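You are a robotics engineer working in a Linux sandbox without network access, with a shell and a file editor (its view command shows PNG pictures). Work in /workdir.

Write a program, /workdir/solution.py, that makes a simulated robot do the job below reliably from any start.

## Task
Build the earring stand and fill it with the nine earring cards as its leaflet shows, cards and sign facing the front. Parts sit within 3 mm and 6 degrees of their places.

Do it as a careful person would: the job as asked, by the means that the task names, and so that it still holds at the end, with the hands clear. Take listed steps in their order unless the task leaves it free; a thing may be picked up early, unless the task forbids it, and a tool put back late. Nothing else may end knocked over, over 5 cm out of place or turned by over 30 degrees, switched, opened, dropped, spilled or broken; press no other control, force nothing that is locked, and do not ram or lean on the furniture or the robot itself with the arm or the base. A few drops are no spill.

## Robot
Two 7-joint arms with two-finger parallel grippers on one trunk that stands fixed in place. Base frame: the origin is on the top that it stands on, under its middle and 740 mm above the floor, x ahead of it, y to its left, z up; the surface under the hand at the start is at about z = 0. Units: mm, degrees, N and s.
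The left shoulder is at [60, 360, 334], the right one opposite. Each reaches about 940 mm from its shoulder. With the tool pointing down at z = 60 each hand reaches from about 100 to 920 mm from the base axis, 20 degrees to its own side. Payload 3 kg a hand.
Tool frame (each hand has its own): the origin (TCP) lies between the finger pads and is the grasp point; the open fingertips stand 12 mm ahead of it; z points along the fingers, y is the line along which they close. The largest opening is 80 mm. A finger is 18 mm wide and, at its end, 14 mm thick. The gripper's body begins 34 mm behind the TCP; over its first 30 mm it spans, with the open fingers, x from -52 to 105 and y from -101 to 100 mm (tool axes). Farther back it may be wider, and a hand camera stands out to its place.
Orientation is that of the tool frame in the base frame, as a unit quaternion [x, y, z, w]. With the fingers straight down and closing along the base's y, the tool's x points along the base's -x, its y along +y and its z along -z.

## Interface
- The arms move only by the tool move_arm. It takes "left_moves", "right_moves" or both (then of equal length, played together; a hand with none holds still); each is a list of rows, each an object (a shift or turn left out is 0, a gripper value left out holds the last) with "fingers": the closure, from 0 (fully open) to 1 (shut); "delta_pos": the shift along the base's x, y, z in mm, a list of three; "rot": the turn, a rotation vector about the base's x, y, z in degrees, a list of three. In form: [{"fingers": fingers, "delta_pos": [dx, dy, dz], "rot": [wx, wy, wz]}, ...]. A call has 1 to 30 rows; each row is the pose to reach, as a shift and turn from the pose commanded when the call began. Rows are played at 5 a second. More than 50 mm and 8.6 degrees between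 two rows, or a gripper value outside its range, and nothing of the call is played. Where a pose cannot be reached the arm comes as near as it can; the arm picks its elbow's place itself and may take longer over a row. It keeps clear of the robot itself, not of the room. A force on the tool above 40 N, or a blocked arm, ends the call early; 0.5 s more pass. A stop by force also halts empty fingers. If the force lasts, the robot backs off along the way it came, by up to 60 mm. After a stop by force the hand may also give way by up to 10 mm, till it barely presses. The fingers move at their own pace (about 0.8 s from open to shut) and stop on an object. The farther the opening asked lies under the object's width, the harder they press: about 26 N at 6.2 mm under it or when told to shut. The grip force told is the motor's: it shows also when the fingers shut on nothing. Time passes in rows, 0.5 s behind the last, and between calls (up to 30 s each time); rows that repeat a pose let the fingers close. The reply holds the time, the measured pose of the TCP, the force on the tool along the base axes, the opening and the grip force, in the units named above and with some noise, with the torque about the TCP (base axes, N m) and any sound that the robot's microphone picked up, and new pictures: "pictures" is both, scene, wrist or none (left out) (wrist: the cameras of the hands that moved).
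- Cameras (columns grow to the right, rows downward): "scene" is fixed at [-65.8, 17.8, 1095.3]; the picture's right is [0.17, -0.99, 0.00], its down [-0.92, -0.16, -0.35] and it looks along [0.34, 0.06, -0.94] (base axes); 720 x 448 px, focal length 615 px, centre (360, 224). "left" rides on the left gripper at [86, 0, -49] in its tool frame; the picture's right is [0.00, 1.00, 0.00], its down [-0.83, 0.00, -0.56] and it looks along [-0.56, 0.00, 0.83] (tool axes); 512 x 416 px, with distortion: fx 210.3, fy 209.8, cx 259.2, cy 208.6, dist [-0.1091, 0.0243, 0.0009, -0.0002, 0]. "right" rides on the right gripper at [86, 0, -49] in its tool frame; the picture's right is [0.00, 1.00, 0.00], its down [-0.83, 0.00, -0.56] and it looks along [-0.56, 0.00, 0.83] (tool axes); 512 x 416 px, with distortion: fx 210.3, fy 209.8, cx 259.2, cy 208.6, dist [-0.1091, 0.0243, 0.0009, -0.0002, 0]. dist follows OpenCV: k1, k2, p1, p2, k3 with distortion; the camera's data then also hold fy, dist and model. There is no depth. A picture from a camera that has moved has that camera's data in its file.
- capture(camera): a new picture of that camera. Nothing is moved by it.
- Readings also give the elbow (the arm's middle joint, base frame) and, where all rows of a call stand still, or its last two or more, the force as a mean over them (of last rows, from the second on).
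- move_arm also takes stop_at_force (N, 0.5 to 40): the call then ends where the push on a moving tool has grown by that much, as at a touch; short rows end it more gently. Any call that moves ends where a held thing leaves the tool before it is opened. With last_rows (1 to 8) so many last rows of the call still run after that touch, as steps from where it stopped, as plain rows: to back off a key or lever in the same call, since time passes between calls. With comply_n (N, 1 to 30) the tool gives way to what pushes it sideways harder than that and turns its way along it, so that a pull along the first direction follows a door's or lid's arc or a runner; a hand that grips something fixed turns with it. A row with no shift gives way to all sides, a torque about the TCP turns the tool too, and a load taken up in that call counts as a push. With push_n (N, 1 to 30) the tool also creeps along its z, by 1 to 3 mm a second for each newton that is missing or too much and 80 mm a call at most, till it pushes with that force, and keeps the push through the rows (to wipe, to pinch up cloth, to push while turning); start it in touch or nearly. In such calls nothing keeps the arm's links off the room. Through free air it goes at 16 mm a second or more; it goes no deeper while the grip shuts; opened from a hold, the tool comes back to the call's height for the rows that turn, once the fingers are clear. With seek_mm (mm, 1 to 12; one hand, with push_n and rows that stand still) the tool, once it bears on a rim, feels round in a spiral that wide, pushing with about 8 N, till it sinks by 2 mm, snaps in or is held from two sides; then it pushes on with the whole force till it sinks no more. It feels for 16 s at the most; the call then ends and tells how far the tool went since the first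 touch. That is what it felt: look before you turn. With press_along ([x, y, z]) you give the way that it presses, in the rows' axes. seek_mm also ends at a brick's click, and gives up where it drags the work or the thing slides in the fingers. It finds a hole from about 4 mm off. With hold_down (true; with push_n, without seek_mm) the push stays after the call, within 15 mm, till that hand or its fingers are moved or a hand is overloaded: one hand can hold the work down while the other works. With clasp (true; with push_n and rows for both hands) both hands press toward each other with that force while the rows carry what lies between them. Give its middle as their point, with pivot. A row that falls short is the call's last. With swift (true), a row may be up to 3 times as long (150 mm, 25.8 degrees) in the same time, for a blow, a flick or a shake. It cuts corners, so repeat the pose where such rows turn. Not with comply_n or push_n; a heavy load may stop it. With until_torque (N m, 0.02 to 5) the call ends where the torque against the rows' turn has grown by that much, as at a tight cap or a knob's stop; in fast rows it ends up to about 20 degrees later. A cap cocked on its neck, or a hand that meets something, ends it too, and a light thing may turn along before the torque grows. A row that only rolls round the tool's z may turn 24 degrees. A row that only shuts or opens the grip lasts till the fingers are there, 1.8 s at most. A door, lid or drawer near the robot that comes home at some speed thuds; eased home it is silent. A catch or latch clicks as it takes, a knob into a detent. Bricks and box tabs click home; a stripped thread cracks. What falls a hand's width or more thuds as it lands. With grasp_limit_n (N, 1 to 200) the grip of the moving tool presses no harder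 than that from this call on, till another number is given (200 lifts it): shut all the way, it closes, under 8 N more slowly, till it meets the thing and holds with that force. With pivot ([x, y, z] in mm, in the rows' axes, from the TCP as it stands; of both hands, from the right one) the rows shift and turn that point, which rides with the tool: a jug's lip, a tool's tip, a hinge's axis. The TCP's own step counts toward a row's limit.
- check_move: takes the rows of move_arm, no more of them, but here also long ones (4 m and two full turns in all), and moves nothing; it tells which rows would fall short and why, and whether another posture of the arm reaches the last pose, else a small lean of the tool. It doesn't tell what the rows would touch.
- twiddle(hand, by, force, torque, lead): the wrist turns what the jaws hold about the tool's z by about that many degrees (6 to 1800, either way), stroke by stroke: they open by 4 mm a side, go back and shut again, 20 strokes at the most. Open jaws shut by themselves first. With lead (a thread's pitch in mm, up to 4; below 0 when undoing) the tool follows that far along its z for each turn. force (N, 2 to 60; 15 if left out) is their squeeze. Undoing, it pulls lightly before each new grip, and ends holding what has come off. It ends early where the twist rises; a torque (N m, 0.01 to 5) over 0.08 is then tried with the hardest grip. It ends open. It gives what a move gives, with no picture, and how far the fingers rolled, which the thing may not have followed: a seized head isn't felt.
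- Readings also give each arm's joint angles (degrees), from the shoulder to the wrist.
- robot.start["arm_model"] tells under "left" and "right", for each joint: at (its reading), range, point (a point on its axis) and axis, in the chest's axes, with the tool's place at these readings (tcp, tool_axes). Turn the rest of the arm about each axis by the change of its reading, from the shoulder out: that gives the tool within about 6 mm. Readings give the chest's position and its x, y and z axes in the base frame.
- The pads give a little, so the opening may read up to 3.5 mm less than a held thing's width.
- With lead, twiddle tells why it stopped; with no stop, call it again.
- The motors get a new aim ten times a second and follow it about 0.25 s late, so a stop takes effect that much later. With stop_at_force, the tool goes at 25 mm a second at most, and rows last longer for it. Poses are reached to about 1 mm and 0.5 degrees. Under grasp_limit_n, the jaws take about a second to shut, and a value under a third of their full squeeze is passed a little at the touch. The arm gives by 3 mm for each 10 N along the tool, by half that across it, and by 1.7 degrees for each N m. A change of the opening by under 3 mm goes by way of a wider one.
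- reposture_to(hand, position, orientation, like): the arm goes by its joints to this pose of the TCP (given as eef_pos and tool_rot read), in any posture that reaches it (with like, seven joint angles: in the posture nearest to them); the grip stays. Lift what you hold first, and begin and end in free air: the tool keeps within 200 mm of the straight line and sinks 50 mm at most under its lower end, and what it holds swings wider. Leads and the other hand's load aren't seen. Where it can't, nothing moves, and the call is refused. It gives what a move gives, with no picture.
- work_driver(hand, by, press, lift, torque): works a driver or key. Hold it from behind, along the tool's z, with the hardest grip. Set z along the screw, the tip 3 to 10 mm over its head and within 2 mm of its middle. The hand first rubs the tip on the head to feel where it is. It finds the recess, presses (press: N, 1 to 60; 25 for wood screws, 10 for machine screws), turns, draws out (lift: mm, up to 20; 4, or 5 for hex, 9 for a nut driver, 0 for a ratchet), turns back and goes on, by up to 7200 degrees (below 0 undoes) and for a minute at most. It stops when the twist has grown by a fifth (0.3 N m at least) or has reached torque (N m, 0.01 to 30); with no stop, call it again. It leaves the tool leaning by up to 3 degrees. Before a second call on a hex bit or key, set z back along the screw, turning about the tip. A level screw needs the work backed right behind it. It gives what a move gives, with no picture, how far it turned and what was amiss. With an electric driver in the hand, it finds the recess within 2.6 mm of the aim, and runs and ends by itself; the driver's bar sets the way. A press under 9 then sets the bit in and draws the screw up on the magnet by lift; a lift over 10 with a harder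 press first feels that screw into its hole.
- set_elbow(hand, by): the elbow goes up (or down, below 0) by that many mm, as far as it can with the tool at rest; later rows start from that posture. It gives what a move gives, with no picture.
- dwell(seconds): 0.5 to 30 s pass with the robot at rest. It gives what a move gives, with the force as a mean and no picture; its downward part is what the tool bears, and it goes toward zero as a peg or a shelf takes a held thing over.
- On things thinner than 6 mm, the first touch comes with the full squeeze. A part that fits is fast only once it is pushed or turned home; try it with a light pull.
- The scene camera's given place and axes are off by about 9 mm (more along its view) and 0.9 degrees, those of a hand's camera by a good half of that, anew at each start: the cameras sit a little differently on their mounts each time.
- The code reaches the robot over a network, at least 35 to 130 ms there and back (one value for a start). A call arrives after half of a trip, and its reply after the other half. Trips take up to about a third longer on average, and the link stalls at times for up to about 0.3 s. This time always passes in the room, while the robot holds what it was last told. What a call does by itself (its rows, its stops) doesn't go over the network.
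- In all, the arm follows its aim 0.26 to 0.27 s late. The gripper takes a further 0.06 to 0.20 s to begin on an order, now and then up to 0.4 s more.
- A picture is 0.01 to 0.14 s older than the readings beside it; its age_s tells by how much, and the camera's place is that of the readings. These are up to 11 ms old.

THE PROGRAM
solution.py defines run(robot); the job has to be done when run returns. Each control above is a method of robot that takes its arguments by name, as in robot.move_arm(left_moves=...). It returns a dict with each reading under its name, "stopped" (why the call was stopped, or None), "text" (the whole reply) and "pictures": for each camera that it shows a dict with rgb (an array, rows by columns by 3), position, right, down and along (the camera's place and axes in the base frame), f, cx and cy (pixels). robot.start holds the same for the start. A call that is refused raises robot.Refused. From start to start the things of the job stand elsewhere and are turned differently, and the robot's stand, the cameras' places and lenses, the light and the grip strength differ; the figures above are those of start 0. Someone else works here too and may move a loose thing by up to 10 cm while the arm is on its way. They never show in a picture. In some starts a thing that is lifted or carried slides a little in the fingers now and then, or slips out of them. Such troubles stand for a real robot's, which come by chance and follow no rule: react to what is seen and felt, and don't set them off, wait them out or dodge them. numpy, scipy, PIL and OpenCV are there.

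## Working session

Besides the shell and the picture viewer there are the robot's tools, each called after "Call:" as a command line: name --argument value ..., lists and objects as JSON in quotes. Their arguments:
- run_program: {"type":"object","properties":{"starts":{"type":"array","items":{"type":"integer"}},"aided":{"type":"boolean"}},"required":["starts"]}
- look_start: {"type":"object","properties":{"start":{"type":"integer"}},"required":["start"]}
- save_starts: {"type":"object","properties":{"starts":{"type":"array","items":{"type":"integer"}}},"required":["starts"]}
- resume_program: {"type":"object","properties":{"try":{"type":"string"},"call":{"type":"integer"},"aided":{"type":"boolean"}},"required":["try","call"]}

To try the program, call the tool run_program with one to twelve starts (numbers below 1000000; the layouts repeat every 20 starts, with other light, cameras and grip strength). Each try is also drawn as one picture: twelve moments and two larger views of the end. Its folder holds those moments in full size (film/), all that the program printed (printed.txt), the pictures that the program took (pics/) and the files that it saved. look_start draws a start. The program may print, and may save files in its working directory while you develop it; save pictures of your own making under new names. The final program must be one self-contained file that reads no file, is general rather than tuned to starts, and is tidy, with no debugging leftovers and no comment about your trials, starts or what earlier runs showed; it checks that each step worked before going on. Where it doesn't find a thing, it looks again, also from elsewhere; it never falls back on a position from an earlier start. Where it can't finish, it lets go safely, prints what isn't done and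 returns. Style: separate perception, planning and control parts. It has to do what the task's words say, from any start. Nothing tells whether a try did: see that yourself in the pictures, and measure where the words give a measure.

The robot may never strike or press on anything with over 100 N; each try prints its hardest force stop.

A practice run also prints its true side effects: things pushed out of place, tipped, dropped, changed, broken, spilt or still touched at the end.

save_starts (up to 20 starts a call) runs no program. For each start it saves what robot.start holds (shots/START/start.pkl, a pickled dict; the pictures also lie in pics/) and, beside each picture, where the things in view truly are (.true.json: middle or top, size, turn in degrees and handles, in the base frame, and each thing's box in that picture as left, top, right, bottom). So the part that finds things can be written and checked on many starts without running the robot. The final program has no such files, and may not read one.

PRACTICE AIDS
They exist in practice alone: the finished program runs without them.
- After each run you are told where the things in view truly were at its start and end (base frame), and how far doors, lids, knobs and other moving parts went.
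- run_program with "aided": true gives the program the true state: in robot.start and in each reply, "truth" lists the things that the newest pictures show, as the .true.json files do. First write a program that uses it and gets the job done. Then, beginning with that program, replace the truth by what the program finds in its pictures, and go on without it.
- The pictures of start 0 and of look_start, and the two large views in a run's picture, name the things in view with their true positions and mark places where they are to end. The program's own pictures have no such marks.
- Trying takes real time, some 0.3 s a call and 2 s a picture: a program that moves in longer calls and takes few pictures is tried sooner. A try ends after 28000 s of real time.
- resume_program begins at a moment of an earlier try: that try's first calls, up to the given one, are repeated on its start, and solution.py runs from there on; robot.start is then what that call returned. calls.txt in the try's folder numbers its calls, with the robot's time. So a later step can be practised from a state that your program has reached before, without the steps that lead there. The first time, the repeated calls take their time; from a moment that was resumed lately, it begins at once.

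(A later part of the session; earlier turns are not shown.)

```bash
cd /workdir; cat dev/src/31*.py dev/src/32*.py
```

```text
AMPLE = 30.0


def hand_room(gripper, tools, obstacles, enough=AMPLE):
    """The gap round the gripper at each of the poses."""
    return gripper.at(tools).gaps(obstacles, enough).reshape(len(tools), -1).min(1)


def link_room(chain, joints, gripper, obstacles):
    """For each posture the least gap of the arm's links to the obstacles, to each other and to the gripper."""
    balls, tools = chain.balls(joints), chain.tools(joints)
    middles, radii = balls[..., :3], balls[..., 3]
    outer = obstacles.distances(middles.reshape(-1, 3)).min(1).reshape(radii.shape) - radii
    trunk = np.concatenate([np.tile(chain.foot(), (len(balls), 1, 1)), balls[:, :4]], axis=1)
    wrist = balls[:, -6:, None]
    folded = length(wrist[..., :3] - trunk[:, None, :, :3]) - wrist[..., 3] - trunk[:, None, :, 3]
    local = (trunk[..., :3] - tools[:, None, :3, 3]) @ tools[:, :3, :3]
    own = gripper.distances(local.reshape(-1, 3)).min(1).reshape(len(balls), -1) - trunk[..., 3]
    return np.min([outer.min(1), folded.min((1, 2)) - 24, own.min(1) - 20], axis=0)


def nearest_posture(chain, tool, joints):
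    postures = chain.postures(tool)
    return postures[length(postures - joints).argmin()] if len(postures) else None


def best_postures(arm, tools, gripper, obstacles):
    """The cost and the postures of the easiest way through a row of nearby poses, or None."""
    rows = [arm.chain.postures(tools[0])]
    for before, tool in zip(tools, tools[1:]):
        postures = arm.chain.postures(tool)
        if not len(postures) or not len(rows[0]):
            return None
        change = length(rows[-1][:, None] - postures)
        smooth = change.min(1) < 8 + np.dot(apart(before, tool), (0.5, 2.5))
        rows = [row[smooth] for row in rows + [postures[change.argmin(1)]]]
    if not len(rows[0]):
        return None
    cost = np.max([arm.chain.strain(row) for row in rows], axis=0) + length(rows[-1] - arm.joints) / 400
    order = np.argsort(cost)[:36:3]
    room = np.min([link_room(arm.chain, row[order], gripper, obstacles) for row in rows], axis=0)
    cost = np.where(room > 4, cost[order] + 4 * np.maximum(1 - room / AMPLE, 0) ** 2, np.inf)
    return (cost.min(), [row[order[cost.argmin()]] for row in rows]) if np.isfinite(cost.min()) else None


def cheapest_first(rough_costs, work_out):
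    """Yields (cost, result) in rising order. work_out(index) gives (extra cost, result) or None, and is put off."""
    ready = []
    for index in np.argsort(rough_costs)[:np.isfinite(rough_costs).sum()]:
        while ready and ready[0][0] <= rough_costs[index] + 0.5:
            yield heapq.heappop(ready)[::2]
        found = work_out(index)
        if found:
            heapq.heappush(ready, (rough_costs[index] + found[0], index, found[1]))
    yield from (entry[::2] for entry in sorted(ready))


class Router:
    """Finds a way for one arm, as a row of postures between which its joints turn evenly.
    `barred` are pairs of postures between which the robot has refused to move."""

    def __init__(self, scene, arm, barred=()):
        self.chain, self.start, self.barred = arm.chain, arm.joints, barred
        self.gripper, self.obstacles = arm.gripper(), scene.obstacles(arm)

    def room(self, joints, enough=AMPLE):
        return np.c_[hand_room(self.gripper, self.chain.tools(joints), self.obstacles, enough),
                     link_room(self.chain, joints, self.gripper, self.obstacles)]

    def is_clear(self, a, b):
        legs = itertools.pairwise([a, *self.split(a, b)]) if self.barred else ()
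        if any(np.abs(np.subtract(leg, pair)).max() < 0.1 * np.abs(leg[1] - leg[0]).max() + 1
               for leg in legs for pair in self.barred):
            return False
        joints = np.linspace(a, b, int(np.abs(b - a).max() / 3) + 3)
        room = self.room(joints)
        gone = np.linspace(0, np.abs(b - a).max(), len(joints))[:, None]
        needed = np.minimum(room[0] + 0.4 * gone, room[-1] + 0.4 * gone[::-1]) - 4
        return np.all(room > np.clip(needed, np.minimum(np.minimum(room[0], room[-1]) - 1, 2), (22, 6)))

    def escape(self, joints, random):
        """Yields postures that lead from a tight one into ever more room."""
        for spread in (5, 8, 12):
            near = np.clip(random.normal(joints, spread, (40, 7)), self.chain.low + 4, self.chain.high - 4)
            joints = near[np.sqrt(np.clip(self.room(near, 120), 0, 120)).prod(1).argmax()]
            yield joints

    def way_points(self, goal):
        """Ever more postures that a way may lead through: none, those above and beside its ends, any near it."""
        yield []
        lifted = [nearest_posture(self.chain, shift(*by) @ self.chain.tools(end)[0], end) for end in (self.start, goal)
                  for by in ((0, 0, 25), (0, 0, 55), (0, 0, 100), (0, 0, 170), (40, 0, 260))]
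        yield [joints for joints in lifted if joints is not None and self.room(joints).min() > 3]
        random = np.random.default_rng(len(self.barred))
        yield [joints for end in (self.start, goal) for joints in self.escape(end, random)]
        for spread in (12, 25, 40):
            near = self.start + random.uniform(0, 1, (14, 1)) * (goal - self.start) + random.normal(0, spread, (14, 7))
            near = np.clip(near - (0, 0, 0, 20, 0, 0, 0), self.chain.low + 8, self.chain.high - 8)
            yield list(near[self.room(near).min(1) > 15])

    def route(self, goal):
        nodes, known = [self.start, goal], {}
        for more in self.way_points(goal):
            nodes += more
            queue, done = [(0.0, [0])], set()
            while queue:
                cost, path = heapq.heappop(queue)
                leg = tuple(path[-2:])
                if path[-1] in done:
                    continue
                if leg not in known:
                    known[leg] = len(leg) == 1 or self.is_clear(nodes[leg[0]], nodes[leg[1]])
                if not known[leg]:
                    continue
                if path[-1] == 1:
                    return [joints for a, b in zip(path, path[1:]) for joints in self.split(nodes[a], nodes[b])]
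                done.add(path[-1])
                for k in set(range(len(nodes))) - done:
                    heapq.heappush(queue, (cost + 30 + length(nodes[k] - nodes[path[-1]]), path + [k]))
        return None

    def split(self, a, b):
        """Cuts a leg into pieces on which the tool keeps near the straight line."""
        places = self.chain.tools(np.linspace(a, b, 9))[:, :3, 3]
        bow = length(places - np.linspace(places[0], places[-1], 9)).max()
        if bow < 150 and places[:, 2].min() > min(places[0, 2], places[-1, 2]) - 35:
            return [b]
        return self.split(a, (a + b) / 2) + self.split((a + b) / 2, b)


@dataclass
class Sight:
    """A wish for a picture: of which points, along which compass direction and dip, and from how far.
    `swing` tells how freely the direction may differ, `roll_cost` how firm the wish for the camera's roll is."""
    points: np.ndarray
    azimuth: float
    dip: float
    distance: float
    swing: float = 30.0
    roll: float = 180.0
    roll_cost: float = 0.3


def viewpoints(scene, arm, sight, subjects=()):
    """Yields (cost, posture) for pictures that come near the wish. The subjects don't count as hiding the points."""
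    obstacles, gripper = scene.obstacles(arm), arm.gripper()
    cover = Solids.join([solids_of(thing for thing in scene.things if thing not in subjects), scene.partner(arm).solids()])
    points = np.reshape(sight.points, (-1, 3))
    rolls = {sight.roll + off: sight.roll_cost * abs(off) / 90 for off in range(-135, 181, 45)}
    to_tool = np.array([turn(y=90) @ turn(z=roll - 90) @ turn(x=-15) @ inverse(arm.mount) for roll in rolls])
    tools, costs = [], []
    for swung, dipped, farther in itertools.product(np.arange(-2, 2.1, 0.5), (-12, 0, 12, 24), (1, 1.3, 1.7)):
        eye = (shift(*points.mean(0)) @ turn(z=sight.azimuth + swung * sight.swing) @ turn(y=sight.dip + dipped)
               @ shift(-sight.distance * farther))
        cost = swung ** 2 + (dipped / 15) ** 2 + 4 * (farther - 1) + 8 * cover.hide(eye[:3, 3], points).mean()
        tools += list(eye @ to_tool)
        costs += [cost + extra for extra in rolls.values()]

    def work_out(index):
        if hand_room(gripper, tools[index][None], obstacles)[0] > 18:
            found = best_postures(arm, [tools[index]], gripper, obstacles)
            return found and (found[0], found[1][0])
        return None

    return cheapest_first(np.array(costs), work_out)
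X, Y, Z = np.eye(3)
TILTS = (0, 8, 16, 25, 35, 45, 60, 75, 90)


@dataclass(eq=False)
class Grasp:
    """The tool's pose in a part's frame, the part's width between the fingers, and the opening to come with.
    With `rock` the hand comes leaning to one finger's side, and the closing fingers rock the part on its edge."""
    pose: np.ndarray
    width: float
    opening: float
    cost: float
    rock: float = 0.0


def grasps_of(shape, along, across, spare, points, most_tilt=60, cost=0.0):
    """Grasps that come along one axis and close across another, at points (x, y, z, cost), in all tilts."""
    width, grasps = abs(dot(shape.high - shape.low, across)) if shape is not POST else 12.0, []
    tilts = sorted({side * tilt for tilt in TILTS for side in SIDES if tilt <= most_tilt})
    for (*point, extra), side, tilt in itertools.product(points, SIDES, tilts):
        pose = pose_of(point, np.c_[np.cross(side * across, along), side * across, along]) @ turn(y=tilt)
        grasps.append(Grasp(pose, width, min(width + spare, WIDEST), cost + extra + (tilt / 40) ** 2))
    room = hand_room(Solids.join([HAND, CAMERA]), [grasp.pose for grasp in grasps], shape.solids)
    return list(itertools.compress(grasps, room > 4))


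def with_rocking(grasps):
    return grasps + [replace(grasp, rock=rock, opening=grasp.opening + abs(rock), cost=grasp.cost + abs(rock) / 5)
                     for grasp in grasps if grasp.pose[2, 2] < -0.999 for rock in (7, -7, 14, -14, 20, -20)]


@dataclass
class Handling:
    """How a kind of part is gripped and set in place."""
    grasps: list
    yaws: tuple        # turns about its upright that leave it the same
    depth: float       # from the first touch down to its seat
    push: float        # the force in N at which a descent stops
    sight: tuple       # azimuth to either side, dip and distance for the other hand's camera


def along_y(z, offsets):
    return [(0, y, z, abs(y) / 25) for y in sorted({side * offset for offset in offsets for side in SIDES})]


HANDLING = {
    CHEEK: Handling(grasps_of(CHEEK, -Z, Y, 20, [(32, 0, 107, 0), (47, 0, 103, 0.7), (-14, 0, 74, 0.5), (-52, 0, 36, 2)], 75),
                    (0,), 20, 9.0, (75, 30, 170)),
    RAIL: Handling(grasps_of(RAIL, -Z, X, 14, along_y(17.5, (0, 20, 40, 60, 74)), 25), (0, 180), 13, 5.0, (55, 30, 230)),
    POST: Handling([grasp for yaw in range(0, 180, 30) for grasp in grasps_of(POST, -Z, radial(yaw), 18, [(0, 0, 196, 0)], 45)],
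                   tuple(range(0, 360, 30)), 20, 7.0, (100, 30, 190)),
    SIGN: Handling(with_rocking(grasps_of(SIGN, -Z, X, 18, along_y(27, (0, 20, 40)), 45)), (0,), 20, 6.0, (50, 10, 190)),
    **dict.fromkeys(CARDS.values(), Handling(grasps_of(CARDS["hoop"], -Z, X, 20, along_y(67, (0, 13))),
                                             (0,), 10, 4.0, (35, 25, 140))),
}
HOVER = 20.0
RELEASE = 12.0
LEAFLET_ROWS = (("hoop", "drop", "hoop"), ("daisy", "hoop", "daisy"), ("drop", "daisy", "drop"))
# From the top row down: how far the cards lean forward in the slot and above it, so that the hand misses the rows behind.
CARD_LEANS = ((2.0, 0.0), (4.0, -3.0), (7.0, 7.0))
SIGN_HEIGHT = 198.0


@dataclass(eq=False)
class Place:
    """A place on the stand: for which shape, its pose in the base's frame, and the places that bear it."""
    name: str
    shape: Shape
    base: Thing
    local: np.ndarray
    bearers: tuple = ()
    leans: tuple = (0.0, 0.0)
    part: Thing = None

    @property
    def hover(self):
        return HANDLING[self.shape].depth + HOVER

    def sitting(self):
        """The pose of its part, told with the turn that is nearest to the place's."""
        poses = [self.part.pose @ turn(z=yaw) for yaw in HANDLING[self.shape].yaws]
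        return min(poses, key=lambda pose: apart(pose, self.base.pose @ self.local)[1])

    def seat(self):
        """Where the part comes to rest, given how its bearers sit."""
        pose = self.base.pose @ self.local
        if self.bearers:
            tops = [carry(bearer.sitting(), bearer.shape.high * UP) - carry(self.base.pose @ bearer.local, bearer.shape.high * UP)
                    for bearer in self.bearers]
            pose[:2, 3] += np.mean(tops, axis=0)[:2]
        return pose

    def height_of(self, part):
        return (inverse(self.seat()) @ part.pose)[2, 3]

    def above(self, height):
        """The part's pose on its way down, at a height above the seat."""
        return self.seat() @ turn(y=-np.interp(height, (0, self.hover), self.leans)) @ shift(z=height)


def leaflet_places(base):
    """The places in the order of the leaflet's steps."""
    words = {1: "left", 0: "middle", -1: "right"}
    cheeks = [Place(f"{words[side]} cheek", CHEEK, base, shift(-8.5, 97 * side, 6)) for side in SIDES]
    rails = [Place(f"{level} rail", RAIL, base, shift(x - 8.5, 0, z - 7), tuple(cheeks))
             for level, (x, z) in zip(("bottom", "middle", "top"), STEPS)]
    cards = [Place(f"{words[side]} card on the {rail.name}", CARDS[kind], base,
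                   rail.local @ shift(0, CARD_PITCH * side, 9), (rail,), leans)
             for rail, kinds, leans in zip(rails[::-1], LEAFLET_ROWS, CARD_LEANS) for side, kind in zip(words, kinds)]
    posts = [Place(f"{words[side]} post", POST, base, shift(70, 60 * side, 6)) for side in SIDES]
    return cheeks + rails + cards + posts + [Place("sign", SIGN, base, shift(70, 0, SIGN_HEIGHT), tuple(posts))]


def straightened(pose):
    """A nearly upright pose, set upright about its foot."""
    return shift(*pose[:3, 3]) @ turn(z=heading(pose)) if pose[2, 2] > 0.98 else pose


def gripping_pose(part, grasp):
    tool = straightened(part.pose) @ grasp.pose
    edge = shift(0, np.sign(grasp.rock) * grasp.width / 2, tool[2, 3])
    return tool @ edge @ turn(x=grasp.rock) @ inverse(edge)


@dataclass
class Reach:
    """A straight way for a hand, from a pose in free air to one at the work: the poses, postures and cost."""
    tools: list
    postures: list
    cost: float


class Reacher:
    """Judges straight ways for one arm that handles a part, with the other arm parked."""

    def __init__(self, scene, arm, part):
        cards = [thing for thing in scene.things if thing.shape in CARDS.values() and thing is not part]
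        self.arm, self.part = arm, part
        # A card in a slot rocks out of the way.
        self.obstacles = Solids.join([scene.obstacles(arm, [part, *cards], True), solids_of(cards).grown(-3)])

    def reach(self, way, opening):
        hand = hand_solids(opening)
        gaps = hand.at([*way, between(*way, 0.5)]).gaps(self.obstacles, 15).reshape(3, -1).min(0)
        body, fingers = gaps[:-6].min(), gaps[-6:].min()
        found = body > 2 and fingers > 1.5 and best_postures(self.arm, way, hand, self.obstacles)
        tightness = 3 * (1 - body / 15) ** 2 + 3 * max(1 - fingers / 5, 0) ** 2
        return Reach(way, found[1], tightness + found[0]) if found else None

    def fetch(self, grasp):
        """The way to take the part with that grasp, or None."""
        tool = gripping_pose(self.part, grasp)
        reaches = [self.reach([shift(z=lift) @ tool, tool], grasp.opening) for lift in (60, 36)]
        return min(filter(None, reaches), key=lambda reach: reach.cost + (reach is reaches[1]), default=None)

    def delivery(self, place, grasp):
        """The way to set the part in its place with that grasp, or None."""
        reaches = [self.reach([place.above(height) @ turn(z=yaw) @ grasp.pose for height in (place.hover, 0)],
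                              grasp.width + RELEASE) for yaw in HANDLING[place.shape].yaws]
        return min(filter(None, reaches), key=lambda reach: reach.cost, default=None)


def transfers(scene, part, place):
    """Yields (cost, (part, arm, grasp, reach)) for the ways to take the part so that it can be set in the place."""
    handling = HANDLING[part.shape]
    options = list(itertools.product([Reacher(scene, arm, part) for arm in scene.arms.values()], handling.grasps))
    known = {}

    def work_out(index):
        reacher, grasp = options[index]
        fetch = reacher.fetch(grasp)
        if not fetch:
            return None
        key = reacher, min(tuple((turn(z=yaw) @ grasp.pose).round(2).ravel()) for yaw in handling.yaws)
        if key not in known:
            known[key] = reacher.delivery(place, grasp)
        return known[key] and (fetch.cost + known[key].cost, (part, reacher.arm, grasp, fetch))

    return cheapest_first(np.array([grasp.cost for _, grasp in options]), work_out)
```

```bash
cd /workdir; cat dev/src/40*.py dev/src/50*.py dev/src/51*.py
```

```text
# ======================================================================================================
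# Control
# ======================================================================================================

TOUCHED, LOST = "as much as was asked", "left the tool"


def rows_to(start, goal, pace):
    """The rows of a straight move by `pace` mm a row, and two more in which the tool settles."""
    step = np.r_[goal[:3, 3] - start[:3, 3], six_of(goal @ inverse(start))[3:]]
    count = int(np.clip(np.ceil(max(length(step[:3]) / pace, length(step[3:]) / 3)), 1, 28))
    return [{"delta_pos": (step[:3] * share).tolist(), "rot": (step[3:] * share).tolist()}
            for share in np.minimum(np.arange(1, count + 3) / count, 1)]


class Driver:
    """Moves the arms, takes pictures and keeps the scene in step with the readings."""

    def __init__(self, robot):
        self.robot = robot
        start = robot.start
        arms = {hand: Arm(hand, Chain(start["arm_model"][hand], start["chest position"])) for hand in HANDS}
        self.scene = Scene(arms)
        self.read(start)
        for arm in arms.values():
            arm.aim = arm.tool

    def read(self, reply):
        for hand, arm in self.scene.arms.items():
            arm.tool = pose_of(reply[hand + "_eef_pos"], Rotation.from_quat(reply[hand + "_tool_rot"]).as_matrix())
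            arm.joints = np.array(reply[hand + "_joint angles"], float)
            arm.opening = reply[hand + "_width"]
            if arm.load:
                arm.load.pose = arm.tool @ arm.grip
        return reply

    def check_loads(self):
        for arm in self.scene.arms.values():
            if arm.load and arm.opening < 0.4 * arm.grasp.width:
                part, arm.load = arm.load, None
                raise Slipped(part)

    def play(self, arm, rows, goal, **options):
        """Plays rows that lead the tool to the goal. Returns what stopped them or cut them short, or None."""
        reply = self.read(self.robot.move_arm(**{arm.hand + "_moves": rows}, **options))
        hindrance = reply["stopped"] or ("out of reach" if "out of reach" in reply["text"] else None)
        arm.aim = arm.tool if hindrance else goal
        if hindrance and LOST in hindrance:
            self.rest(1.0)
        return hindrance

    def rest(self, seconds=0.5):
        self.read(self.robot.dwell(seconds=seconds))

    def look(self, arm):
        return self.view_in(self.robot.capture(camera=arm.hand), arm)

    def view_in(self, reply, arm):
        picture = reply["pictures"][arm.hand]
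        axes = Rotation.from_matrix(np.transpose([picture[key] for key in ("right", "down", "along")])).as_matrix()
        tool = pose_of(arm.tool[:3, 3], axes @ GIVEN_MOUNT[:3, :3].T)
        own = Solids.join([HAND, finger_solids(arm.opening)]).at(tool)
        cover = Solids.join([own, Solids.balls(arm.chain.foot()), self.scene.partner(arm).solids()])
        return View(picture, tool, arm.mount, cover)

    def reposture(self, arm, joints):
        """Turns the joints evenly to a posture, or glides there if it is near. Tells whether the robot did so."""
        tool = arm.chain.tools(joints)[0]
        try:
            reply = self.read(self.robot.reposture_to(
                hand=arm.hand, position=tool[:3, 3].tolist(), like=joints.tolist(),
                orientation=Rotation.from_matrix(tool[:3, :3]).as_quat().tolist()))
        except self.robot.Refused:
            arrived = np.abs(joints - arm.joints).max() < 20 and not self.play(arm, rows_to(arm.aim, tool, 8), tool)
        else:
            arrived = not reply["stopped"]
            arm.aim = tool if arrived else arm.tool
        self.check_loads()
        return arrived

    def travel(self, arm, goal):
        """Takes the arm to a posture through free air. Tells whether it got there."""
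        barred = []
        while len(barred) < 5:
            route = Router(self.scene, arm, barred).route(goal)
            if route is None:
                break
            missed = next((joints for joints in route if not self.reposture(arm, joints)), None)
            if missed is None:
                return True
            barred.append((arm.joints, missed))
        return False

    def glide(self, arm, goal, pace=12.0, guard=None):
        """Moves the tool straight to a pose, by `pace` mm a row. Tells whether a push of `guard` N stopped it."""
        start = arm.aim
        hindrance = self.play(arm, rows_to(start, goal, pace), goal, **({"stop_at_force": guard} if guard else {}))
        self.check_loads()
        if hindrance and TOUCHED in hindrance:
            step = (goal - start)[:3, 3]
            share = dot((arm.tool - start)[:3, 3], step) / max(dot(step, step), 1e-6)
            arm.aim = between(start, goal, np.clip(share, 0, 1))
            return True
        if hindrance and LOST in hindrance:
            return self.glide(arm, goal, pace, guard)
        if hindrance or max(apart(arm.tool, goal)) > 6:
            raise Trouble(f"the {arm.hand} hand did not get through")
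        return False

    def circle_down(self, arm, down=1.8, radius=0.7):
        """Presses lightly down while going round a small circle, which eases a part off a chamfer."""
        steps = [radius * radial(60 * k) - down * min(k / 3, 1) * UP for k in range(9)] + [-down * UP] * 2
        self.play(arm, [{"delta_pos": step.tolist()} for step in steps], shift(z=-down) @ arm.aim)
        self.check_loads()

    def set_fingers(self, arm, opening):
        for _ in range(2):
            if abs(opening - arm.opening) < 1 or not self.play(arm, [{"fingers": 1 - opening / WIDEST}] * 2, arm.aim):
                return

    def grip(self, arm, part, grasp):
        """Shuts the fingers on the part, which they bring to their middle, and checks its width."""
        off = six_of(inverse(gripping_pose(part, grasp)) @ arm.tool) * (1, 0, 1, 0, 1, 0)
        self.set_fingers(arm, 0)
        if not max(grasp.width - 3.5, 0.4 * grasp.width) < arm.opening < grasp.width + 2.5:
            self.set_fingers(arm, grasp.opening)
            return False
        arm.load, arm.grasp, arm.grip, part.carrier = part, grasp, inverse(grasp.pose @ motion(off)), None
        return True

    def release(self, arm):
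        arm.load = None
        self.set_fingers(arm, min(arm.grasp.width + RELEASE, WIDEST))

    def park(self, arm):
        return np.abs(arm.joints - arm.parked).max() < 10 or self.travel(arm, arm.parked)

    def make_way_for(self, arm):
        """Parks the other arm. This one steps aside for it if need be."""
        partner = self.scene.partner(arm)
        if not (self.park(partner) or self.park(arm) and self.park(partner)):
            raise Trouble(f"the {partner.hand} arm finds no way aside")

    def look_at(self, arm, *sights, subjects=()):
        """A picture that comes near one of the wishes, or None."""
        options = heapq.merge(*(viewpoints(self.scene, arm, sight, subjects) for sight in sights), key=lambda o: o[0])
        for _, joints in itertools.islice(options, 5):
            if self.travel(arm, joints):
                self.rest()
                return self.look(arm)
        return None
# ======================================================================================================
# The job
# ======================================================================================================

# Until the table has been seen, the arms keep out of where the tallest parts and the leaflets could be.
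UNSEEN = Solids.boxes([(190, 900, -1000, 1000, 0, 225), (550, 900, -1000, 1000, 0, 285)])
KIT = {BASE: 1, HOLDER: 1, RACK: 1, RAIL: 3, SIGN: 1}


class Survey:
    """Finds the kit and the leaflets, and how the cameras sit on the hands."""

    def __init__(self, driver):
        self.driver, self.scene, self.views = driver, driver.scene, []
        self.mounts = [arm.mount for arm in self.scene.arms.values()]

    def take(self, sights_of):
        """Each arm in turn takes the pictures that sights_of(arm) wishes for."""
        views = []
        for arm in sorted(self.scene.arms.values(), key=lambda arm: -length(arm.joints - arm.parked)):
            self.driver.make_way_for(arm)
            views += [self.driver.look_at(arm, sight) for sight in sights_of(arm)]
        views = [view for view in views if view]
        self.views += views
        return views

    def overview(self, x, ys):
        self.take(lambda arm: [Sight((x, y * arm.side, 0), 0, 90, 440, swing=10, roll_cost=2) for y in ys])

    def circle(self, base, wishes):
        def sights(arm):
            ahead = base.middle - arm.chain.shoulder
            azimuth = np.degrees(np.arctan2(ahead[1], ahead[0]))
            return [Sight(carry(base.pose, BASE.corners[1::2] + 2 * UP), azimuth + swung, dip, distance, 20, roll, 4)
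                    for swung, dip, distance, roll in wishes]
        return self.take(sights)

    def missing(self, shape):
        return KIT[shape] - sum(thing.shape is shape for thing in self.scene.things)

    def find_all(self, shapes):
        """Finds the things of these shapes, looking from further places while one is missing."""
        builders = {BASE: base_at, HOLDER: holder_at, RACK: lambda pose: rack_at(pose, self.views),
                    RAIL: lambda pose: [Thing("rail", RAIL, pose)], SIGN: lambda pose: [Thing("sign", SIGN, pose)]}
        for x, ys in ((0, ()), (300, (700, 370, 40)), (520, (650, 330, 10))):
            if ys:
                self.overview(x, ys)
            chart = Chart(self.views)
            for shape in shapes:
                spots = chart.spots(shape)
                for _ in range(self.missing(shape)):
                    yaws = (0, 180) if shape is HOLDER else (0,)
                    self.scene.things += find(builders[shape], spots, self.views, self.scene.things, yaws)
            if not any(map(self.missing, shapes)):
                return
        raise Trouble("a part of the kit was not found")

    def from_above(self, point):
        """Yields pictures of the table round a point, each from another side."""
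        arms = sorted(self.scene.arms.values(), key=lambda arm: (bool(arm.load), length(arm.chain.shoulder - point)))
        for (azimuth, dip, distance), arm in itertools.product(((0, 85, 350), (70, 60, 380), (-70, 60, 380)), arms):
            self.driver.make_way_for(arm)
            view = self.driver.look_at(arm, Sight(point * (1, 1, 0), azimuth, dip, distance), subjects=self.scene.things)
            if view:
                yield view

    def find_moved(self, thing):
        """Finds the group of a thing that has been moved on the table."""
        group = self.scene.group(thing)
        carrier, others = group[0], [other for other in self.scene.things if other not in group]
        attitude = turn(z=-heading(carrier.pose)) @ shift(*-carrier.pose[:3, 3]) @ carrier.pose

        def build(pose):
            return [replace(member, pose=pose @ inverse(carrier.pose) @ member.pose) for member in group]

        views = []
        for view in self.from_above(carrier.middle):
            views.append(view)
            chart = Chart(views, carrier.middle[:2] - 280, carrier.middle[:2] + 280)
            spots = (min(spot, spun(spot, 180), key=lambda pose: apart(pose, carrier.pose)[1])
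                     for spot in chart.spots(carrier.shape, attitude))
            found = find(build, spots, views, others)
            if found:
                for member, copy in zip(group, found):
                    member.pose = copy.pose
                return
        raise Trouble(f"the {carrier.name} is not to be found")

    def run(self):
        scene = self.scene
        first = [self.driver.view_in(self.driver.robot.start, arm) for arm in scene.arms.values()]
        scene.fixtures = Solids.join([fixtures(Chart(first).far_edge() - 15), UNSEEN])
        self.overview(410, (560, 170))
        self.find_all([BASE])
        base = scene.things[0]
        self.circle(base, ((0, 80, 340, 90), (0, 75, 340, 270), (0, 65, 420, 0)))
        for _ in range(2):
            calibrate(base, self.views, self.mounts)
        chart = Chart(self.views)
        scene.things += chart.leaflets()
        self.find_all([HOLDER, RACK, RAIL, SIGN])
        known = Solids.join([solids_of(scene.things), *(Solids.balls(arm.chain.foot()) for arm in scene.arms.values())])
        scene.fixtures = Solids.join([fixtures(chart.far_edge() - 5), chart.clutter(known)])
        self.circle(base, ((-40, 45, 200, 180), (0, 75, 170, 90), (40, 45, 200, 180)))
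        calibrate(base, self.views, self.mounts)
HELD_SPREAD = (1.5, 0.4, 1.5, 0.4, 1.5, 0.4)
SEATED_SPREAD = (0.6, 0.6, 0.8, 1.0, 1.0, 0.6)
WIDER = (0, 1, 3, 8, 8)
NUDGES = ((0, 0), (0, 0), (0, 0), (0.9, 0.9), (-0.9, -0.9), (0.9, -0.9), (-0.9, 0.9))


class Builder:
    """Fills the places of the stand one after the other."""

    def __init__(self, driver, survey):
        self.driver, self.scene, self.survey = driver, driver.scene, survey
        self.base = self.scene.things[0]
        self.places = leaflet_places(self.base)

    def follow(self, thing, views):
        """Brings the thing's group up to date with the pictures. Tells whether they show it."""
        group = self.scene.group(thing)
        frame = shift(*group[0].middle[:2])
        return locate(Freedom(group, frame, on_table(3, 1.5)), views, self.scene.things, widenings=WIDER) > FOUND

    def spare_parts(self, place):
        used = [other.part for other in self.places]
        return [thing for thing in self.scene.things if thing.shape is place.shape and thing not in used]

    def hover_over(self, parts, place):
        """Takes the hand that is best suited over the part that is easiest to take."""
        options = heapq.merge(*(transfers(self.scene, part, place) for part in parts), key=lambda option: option[0])
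        for _, (part, arm, grasp, reach) in itertools.islice(options, 6):
            self.driver.make_way_for(arm)
            self.driver.set_fingers(arm, grasp.opening)
            if self.driver.travel(arm, reach.postures[0]):
                return part, arm, grasp, reach
        raise Trouble(f"no hand can bring a part to the place of the {place.name}")

    def own_view(self, arm):
        """A picture from where the hand is, with empty fingers as wide as there is room for."""
        if not arm.load and hand_room(finger_solids(WIDEST), [arm.tool], self.scene.obstacles(arm))[0] > 5:
            self.driver.set_fingers(arm, WIDEST)
        else:
            self.driver.rest()
        return self.driver.look(arm)

    def fetch(self, parts, place):
        driver = self.driver
        part, arm, grasp, reach = self.hover_over(parts, place)
        if not self.follow(part, [self.own_view(arm)]):
            self.survey.find_moved(part)
            raise Trouble(f"the {part.name} is not where it was")
        tool = gripping_pose(part, grasp)
        if max(apart(tool, reach.tools[1])) > 5:
            raise Trouble(f"the {part.name} has been moved")
        hover = reach.tools[0] @ inverse(reach.tools[1]) @ tool
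        driver.set_fingers(arm, grasp.opening)
        driver.glide(arm, shift(z=30) @ tool)
        held = not driver.glide(arm, tool, pace=3, guard=4) and driver.grip(arm, part, grasp)
        driver.glide(arm, hover, pace=6)
        if not held:
            raise Trouble(f"the fingers missed the {part.name}")
        return arm

    def watch(self, arm, place):
        """Brings the other hand's camera to the place and returns its picture, or None."""
        azimuth, dip, distance = HANDLING[place.shape].sight
        foot = place.shape.corners[::2] * 0.85
        points = np.concatenate([carry(place.above(height), foot) for height in (place.hover - HOVER + 3, place.hover + 15)])
        for farther, swing in ((1, 20), (1.5, 35)):
            sights = [Sight(points, heading(self.base.pose) + side * azimuth, dip, distance * farther, swing) for side in SIDES]
            view = self.driver.look_at(self.scene.partner(arm), *sights, subjects=[arm.load])
            if view:
                return view
        return None

    def measure_load(self, arm, views):
        """Finds the stand again, and how the part lies in the fingers."""
        if not self.follow(self.base, views):
            raise Trouble("the stand is not where it was")
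        freedom = Freedom([arm.load], arm.tool, HELD_SPREAD)
        locate(freedom, views, self.scene.things, self.scene.group(self.base), WIDER)
        arm.grip = inverse(arm.tool) @ arm.load.pose

    def insert(self, arm, place, lookers):
        driver, handling, part = self.driver, HANDLING[place.shape], arm.load
        yaw = min(handling.yaws, key=lambda yaw: apart(place.seat() @ turn(z=yaw), part.pose)[1])
        drift = np.zeros(2)
        for nudge in NUDGES:
            def tool_at(height):
                return shift(*(nudge - drift)) @ place.above(height) @ turn(z=yaw) @ inverse(arm.grip)

            if not driver.glide(arm, tool_at(handling.depth + 4), pace=4, guard=handling.push):
                driver.glide(arm, tool_at(-1.5), pace=1.5, guard=handling.push)
                if place.height_of(part) > 1.5:
                    driver.circle_down(arm)
                    driver.glide(arm, tool_at(-1.5), pace=1.5, guard=handling.push / 2)
            height = place.height_of(part)
            if height < 1.5:
                return
            drift = 0.6 * (arm.tool @ arm.grip - arm.aim @ arm.grip)[:2, 3]
            driver.glide(arm, shift(z=max(handling.depth + 8 - height, 4)) @ arm.aim, pace=4)
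            self.measure_load(arm, [driver.look(looker) for looker in lookers])
        raise Trouble(f"the {place.name} does not go in")

    def deliver(self, arm, place):
        driver, part = self.driver, arm.load
        reach = Reacher(self.scene, arm, part).delivery(place, arm.grasp)
        if not reach or not driver.travel(arm, reach.postures[0]):
            raise Trouble(f"there is no way to the place of the {place.name}")
        arm.booked = reach.postures
        other = self.watch(arm, place)
        arm.booked = ()
        lookers = [arm] + [self.scene.partner(arm)] * bool(other)
        self.measure_load(arm, [driver.look(arm)] + [other] * bool(other))
        self.insert(arm, place, lookers)
        driver.release(arm)
        driver.glide(arm, reach.tools[0] @ inverse(reach.tools[1]) @ arm.aim, pace=6)
        place.part, part.carrier = part, self.base
        part.pose = place.seat() @ (CARD_AT_REST if place.shape in CARDS.values() else shift())
        views = [self.own_view(looker) for looker in lookers]
        self.follow(self.base, views)
        stand = [thing for thing in self.scene.group(self.base) if thing is not part]
        locate(Freedom([part], part.pose, SEATED_SPREAD), views, self.scene.things, stand, WIDER)

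    def fill(self, place):
        for _ in range(3):
            try:
                arm = self.fetch(self.spare_parts(place), place)
            except Slipped:
                raise
            except Trouble as trouble:
                print(trouble)
            else:
                return self.deliver(arm, place)
        raise Trouble("no part")

    def run(self):
        for place in self.places:
            self.fill(place)


def run(robot):
    driver = Driver(robot)
    survey = Survey(driver)
    survey.run()
    Builder(driver, survey).run()
```

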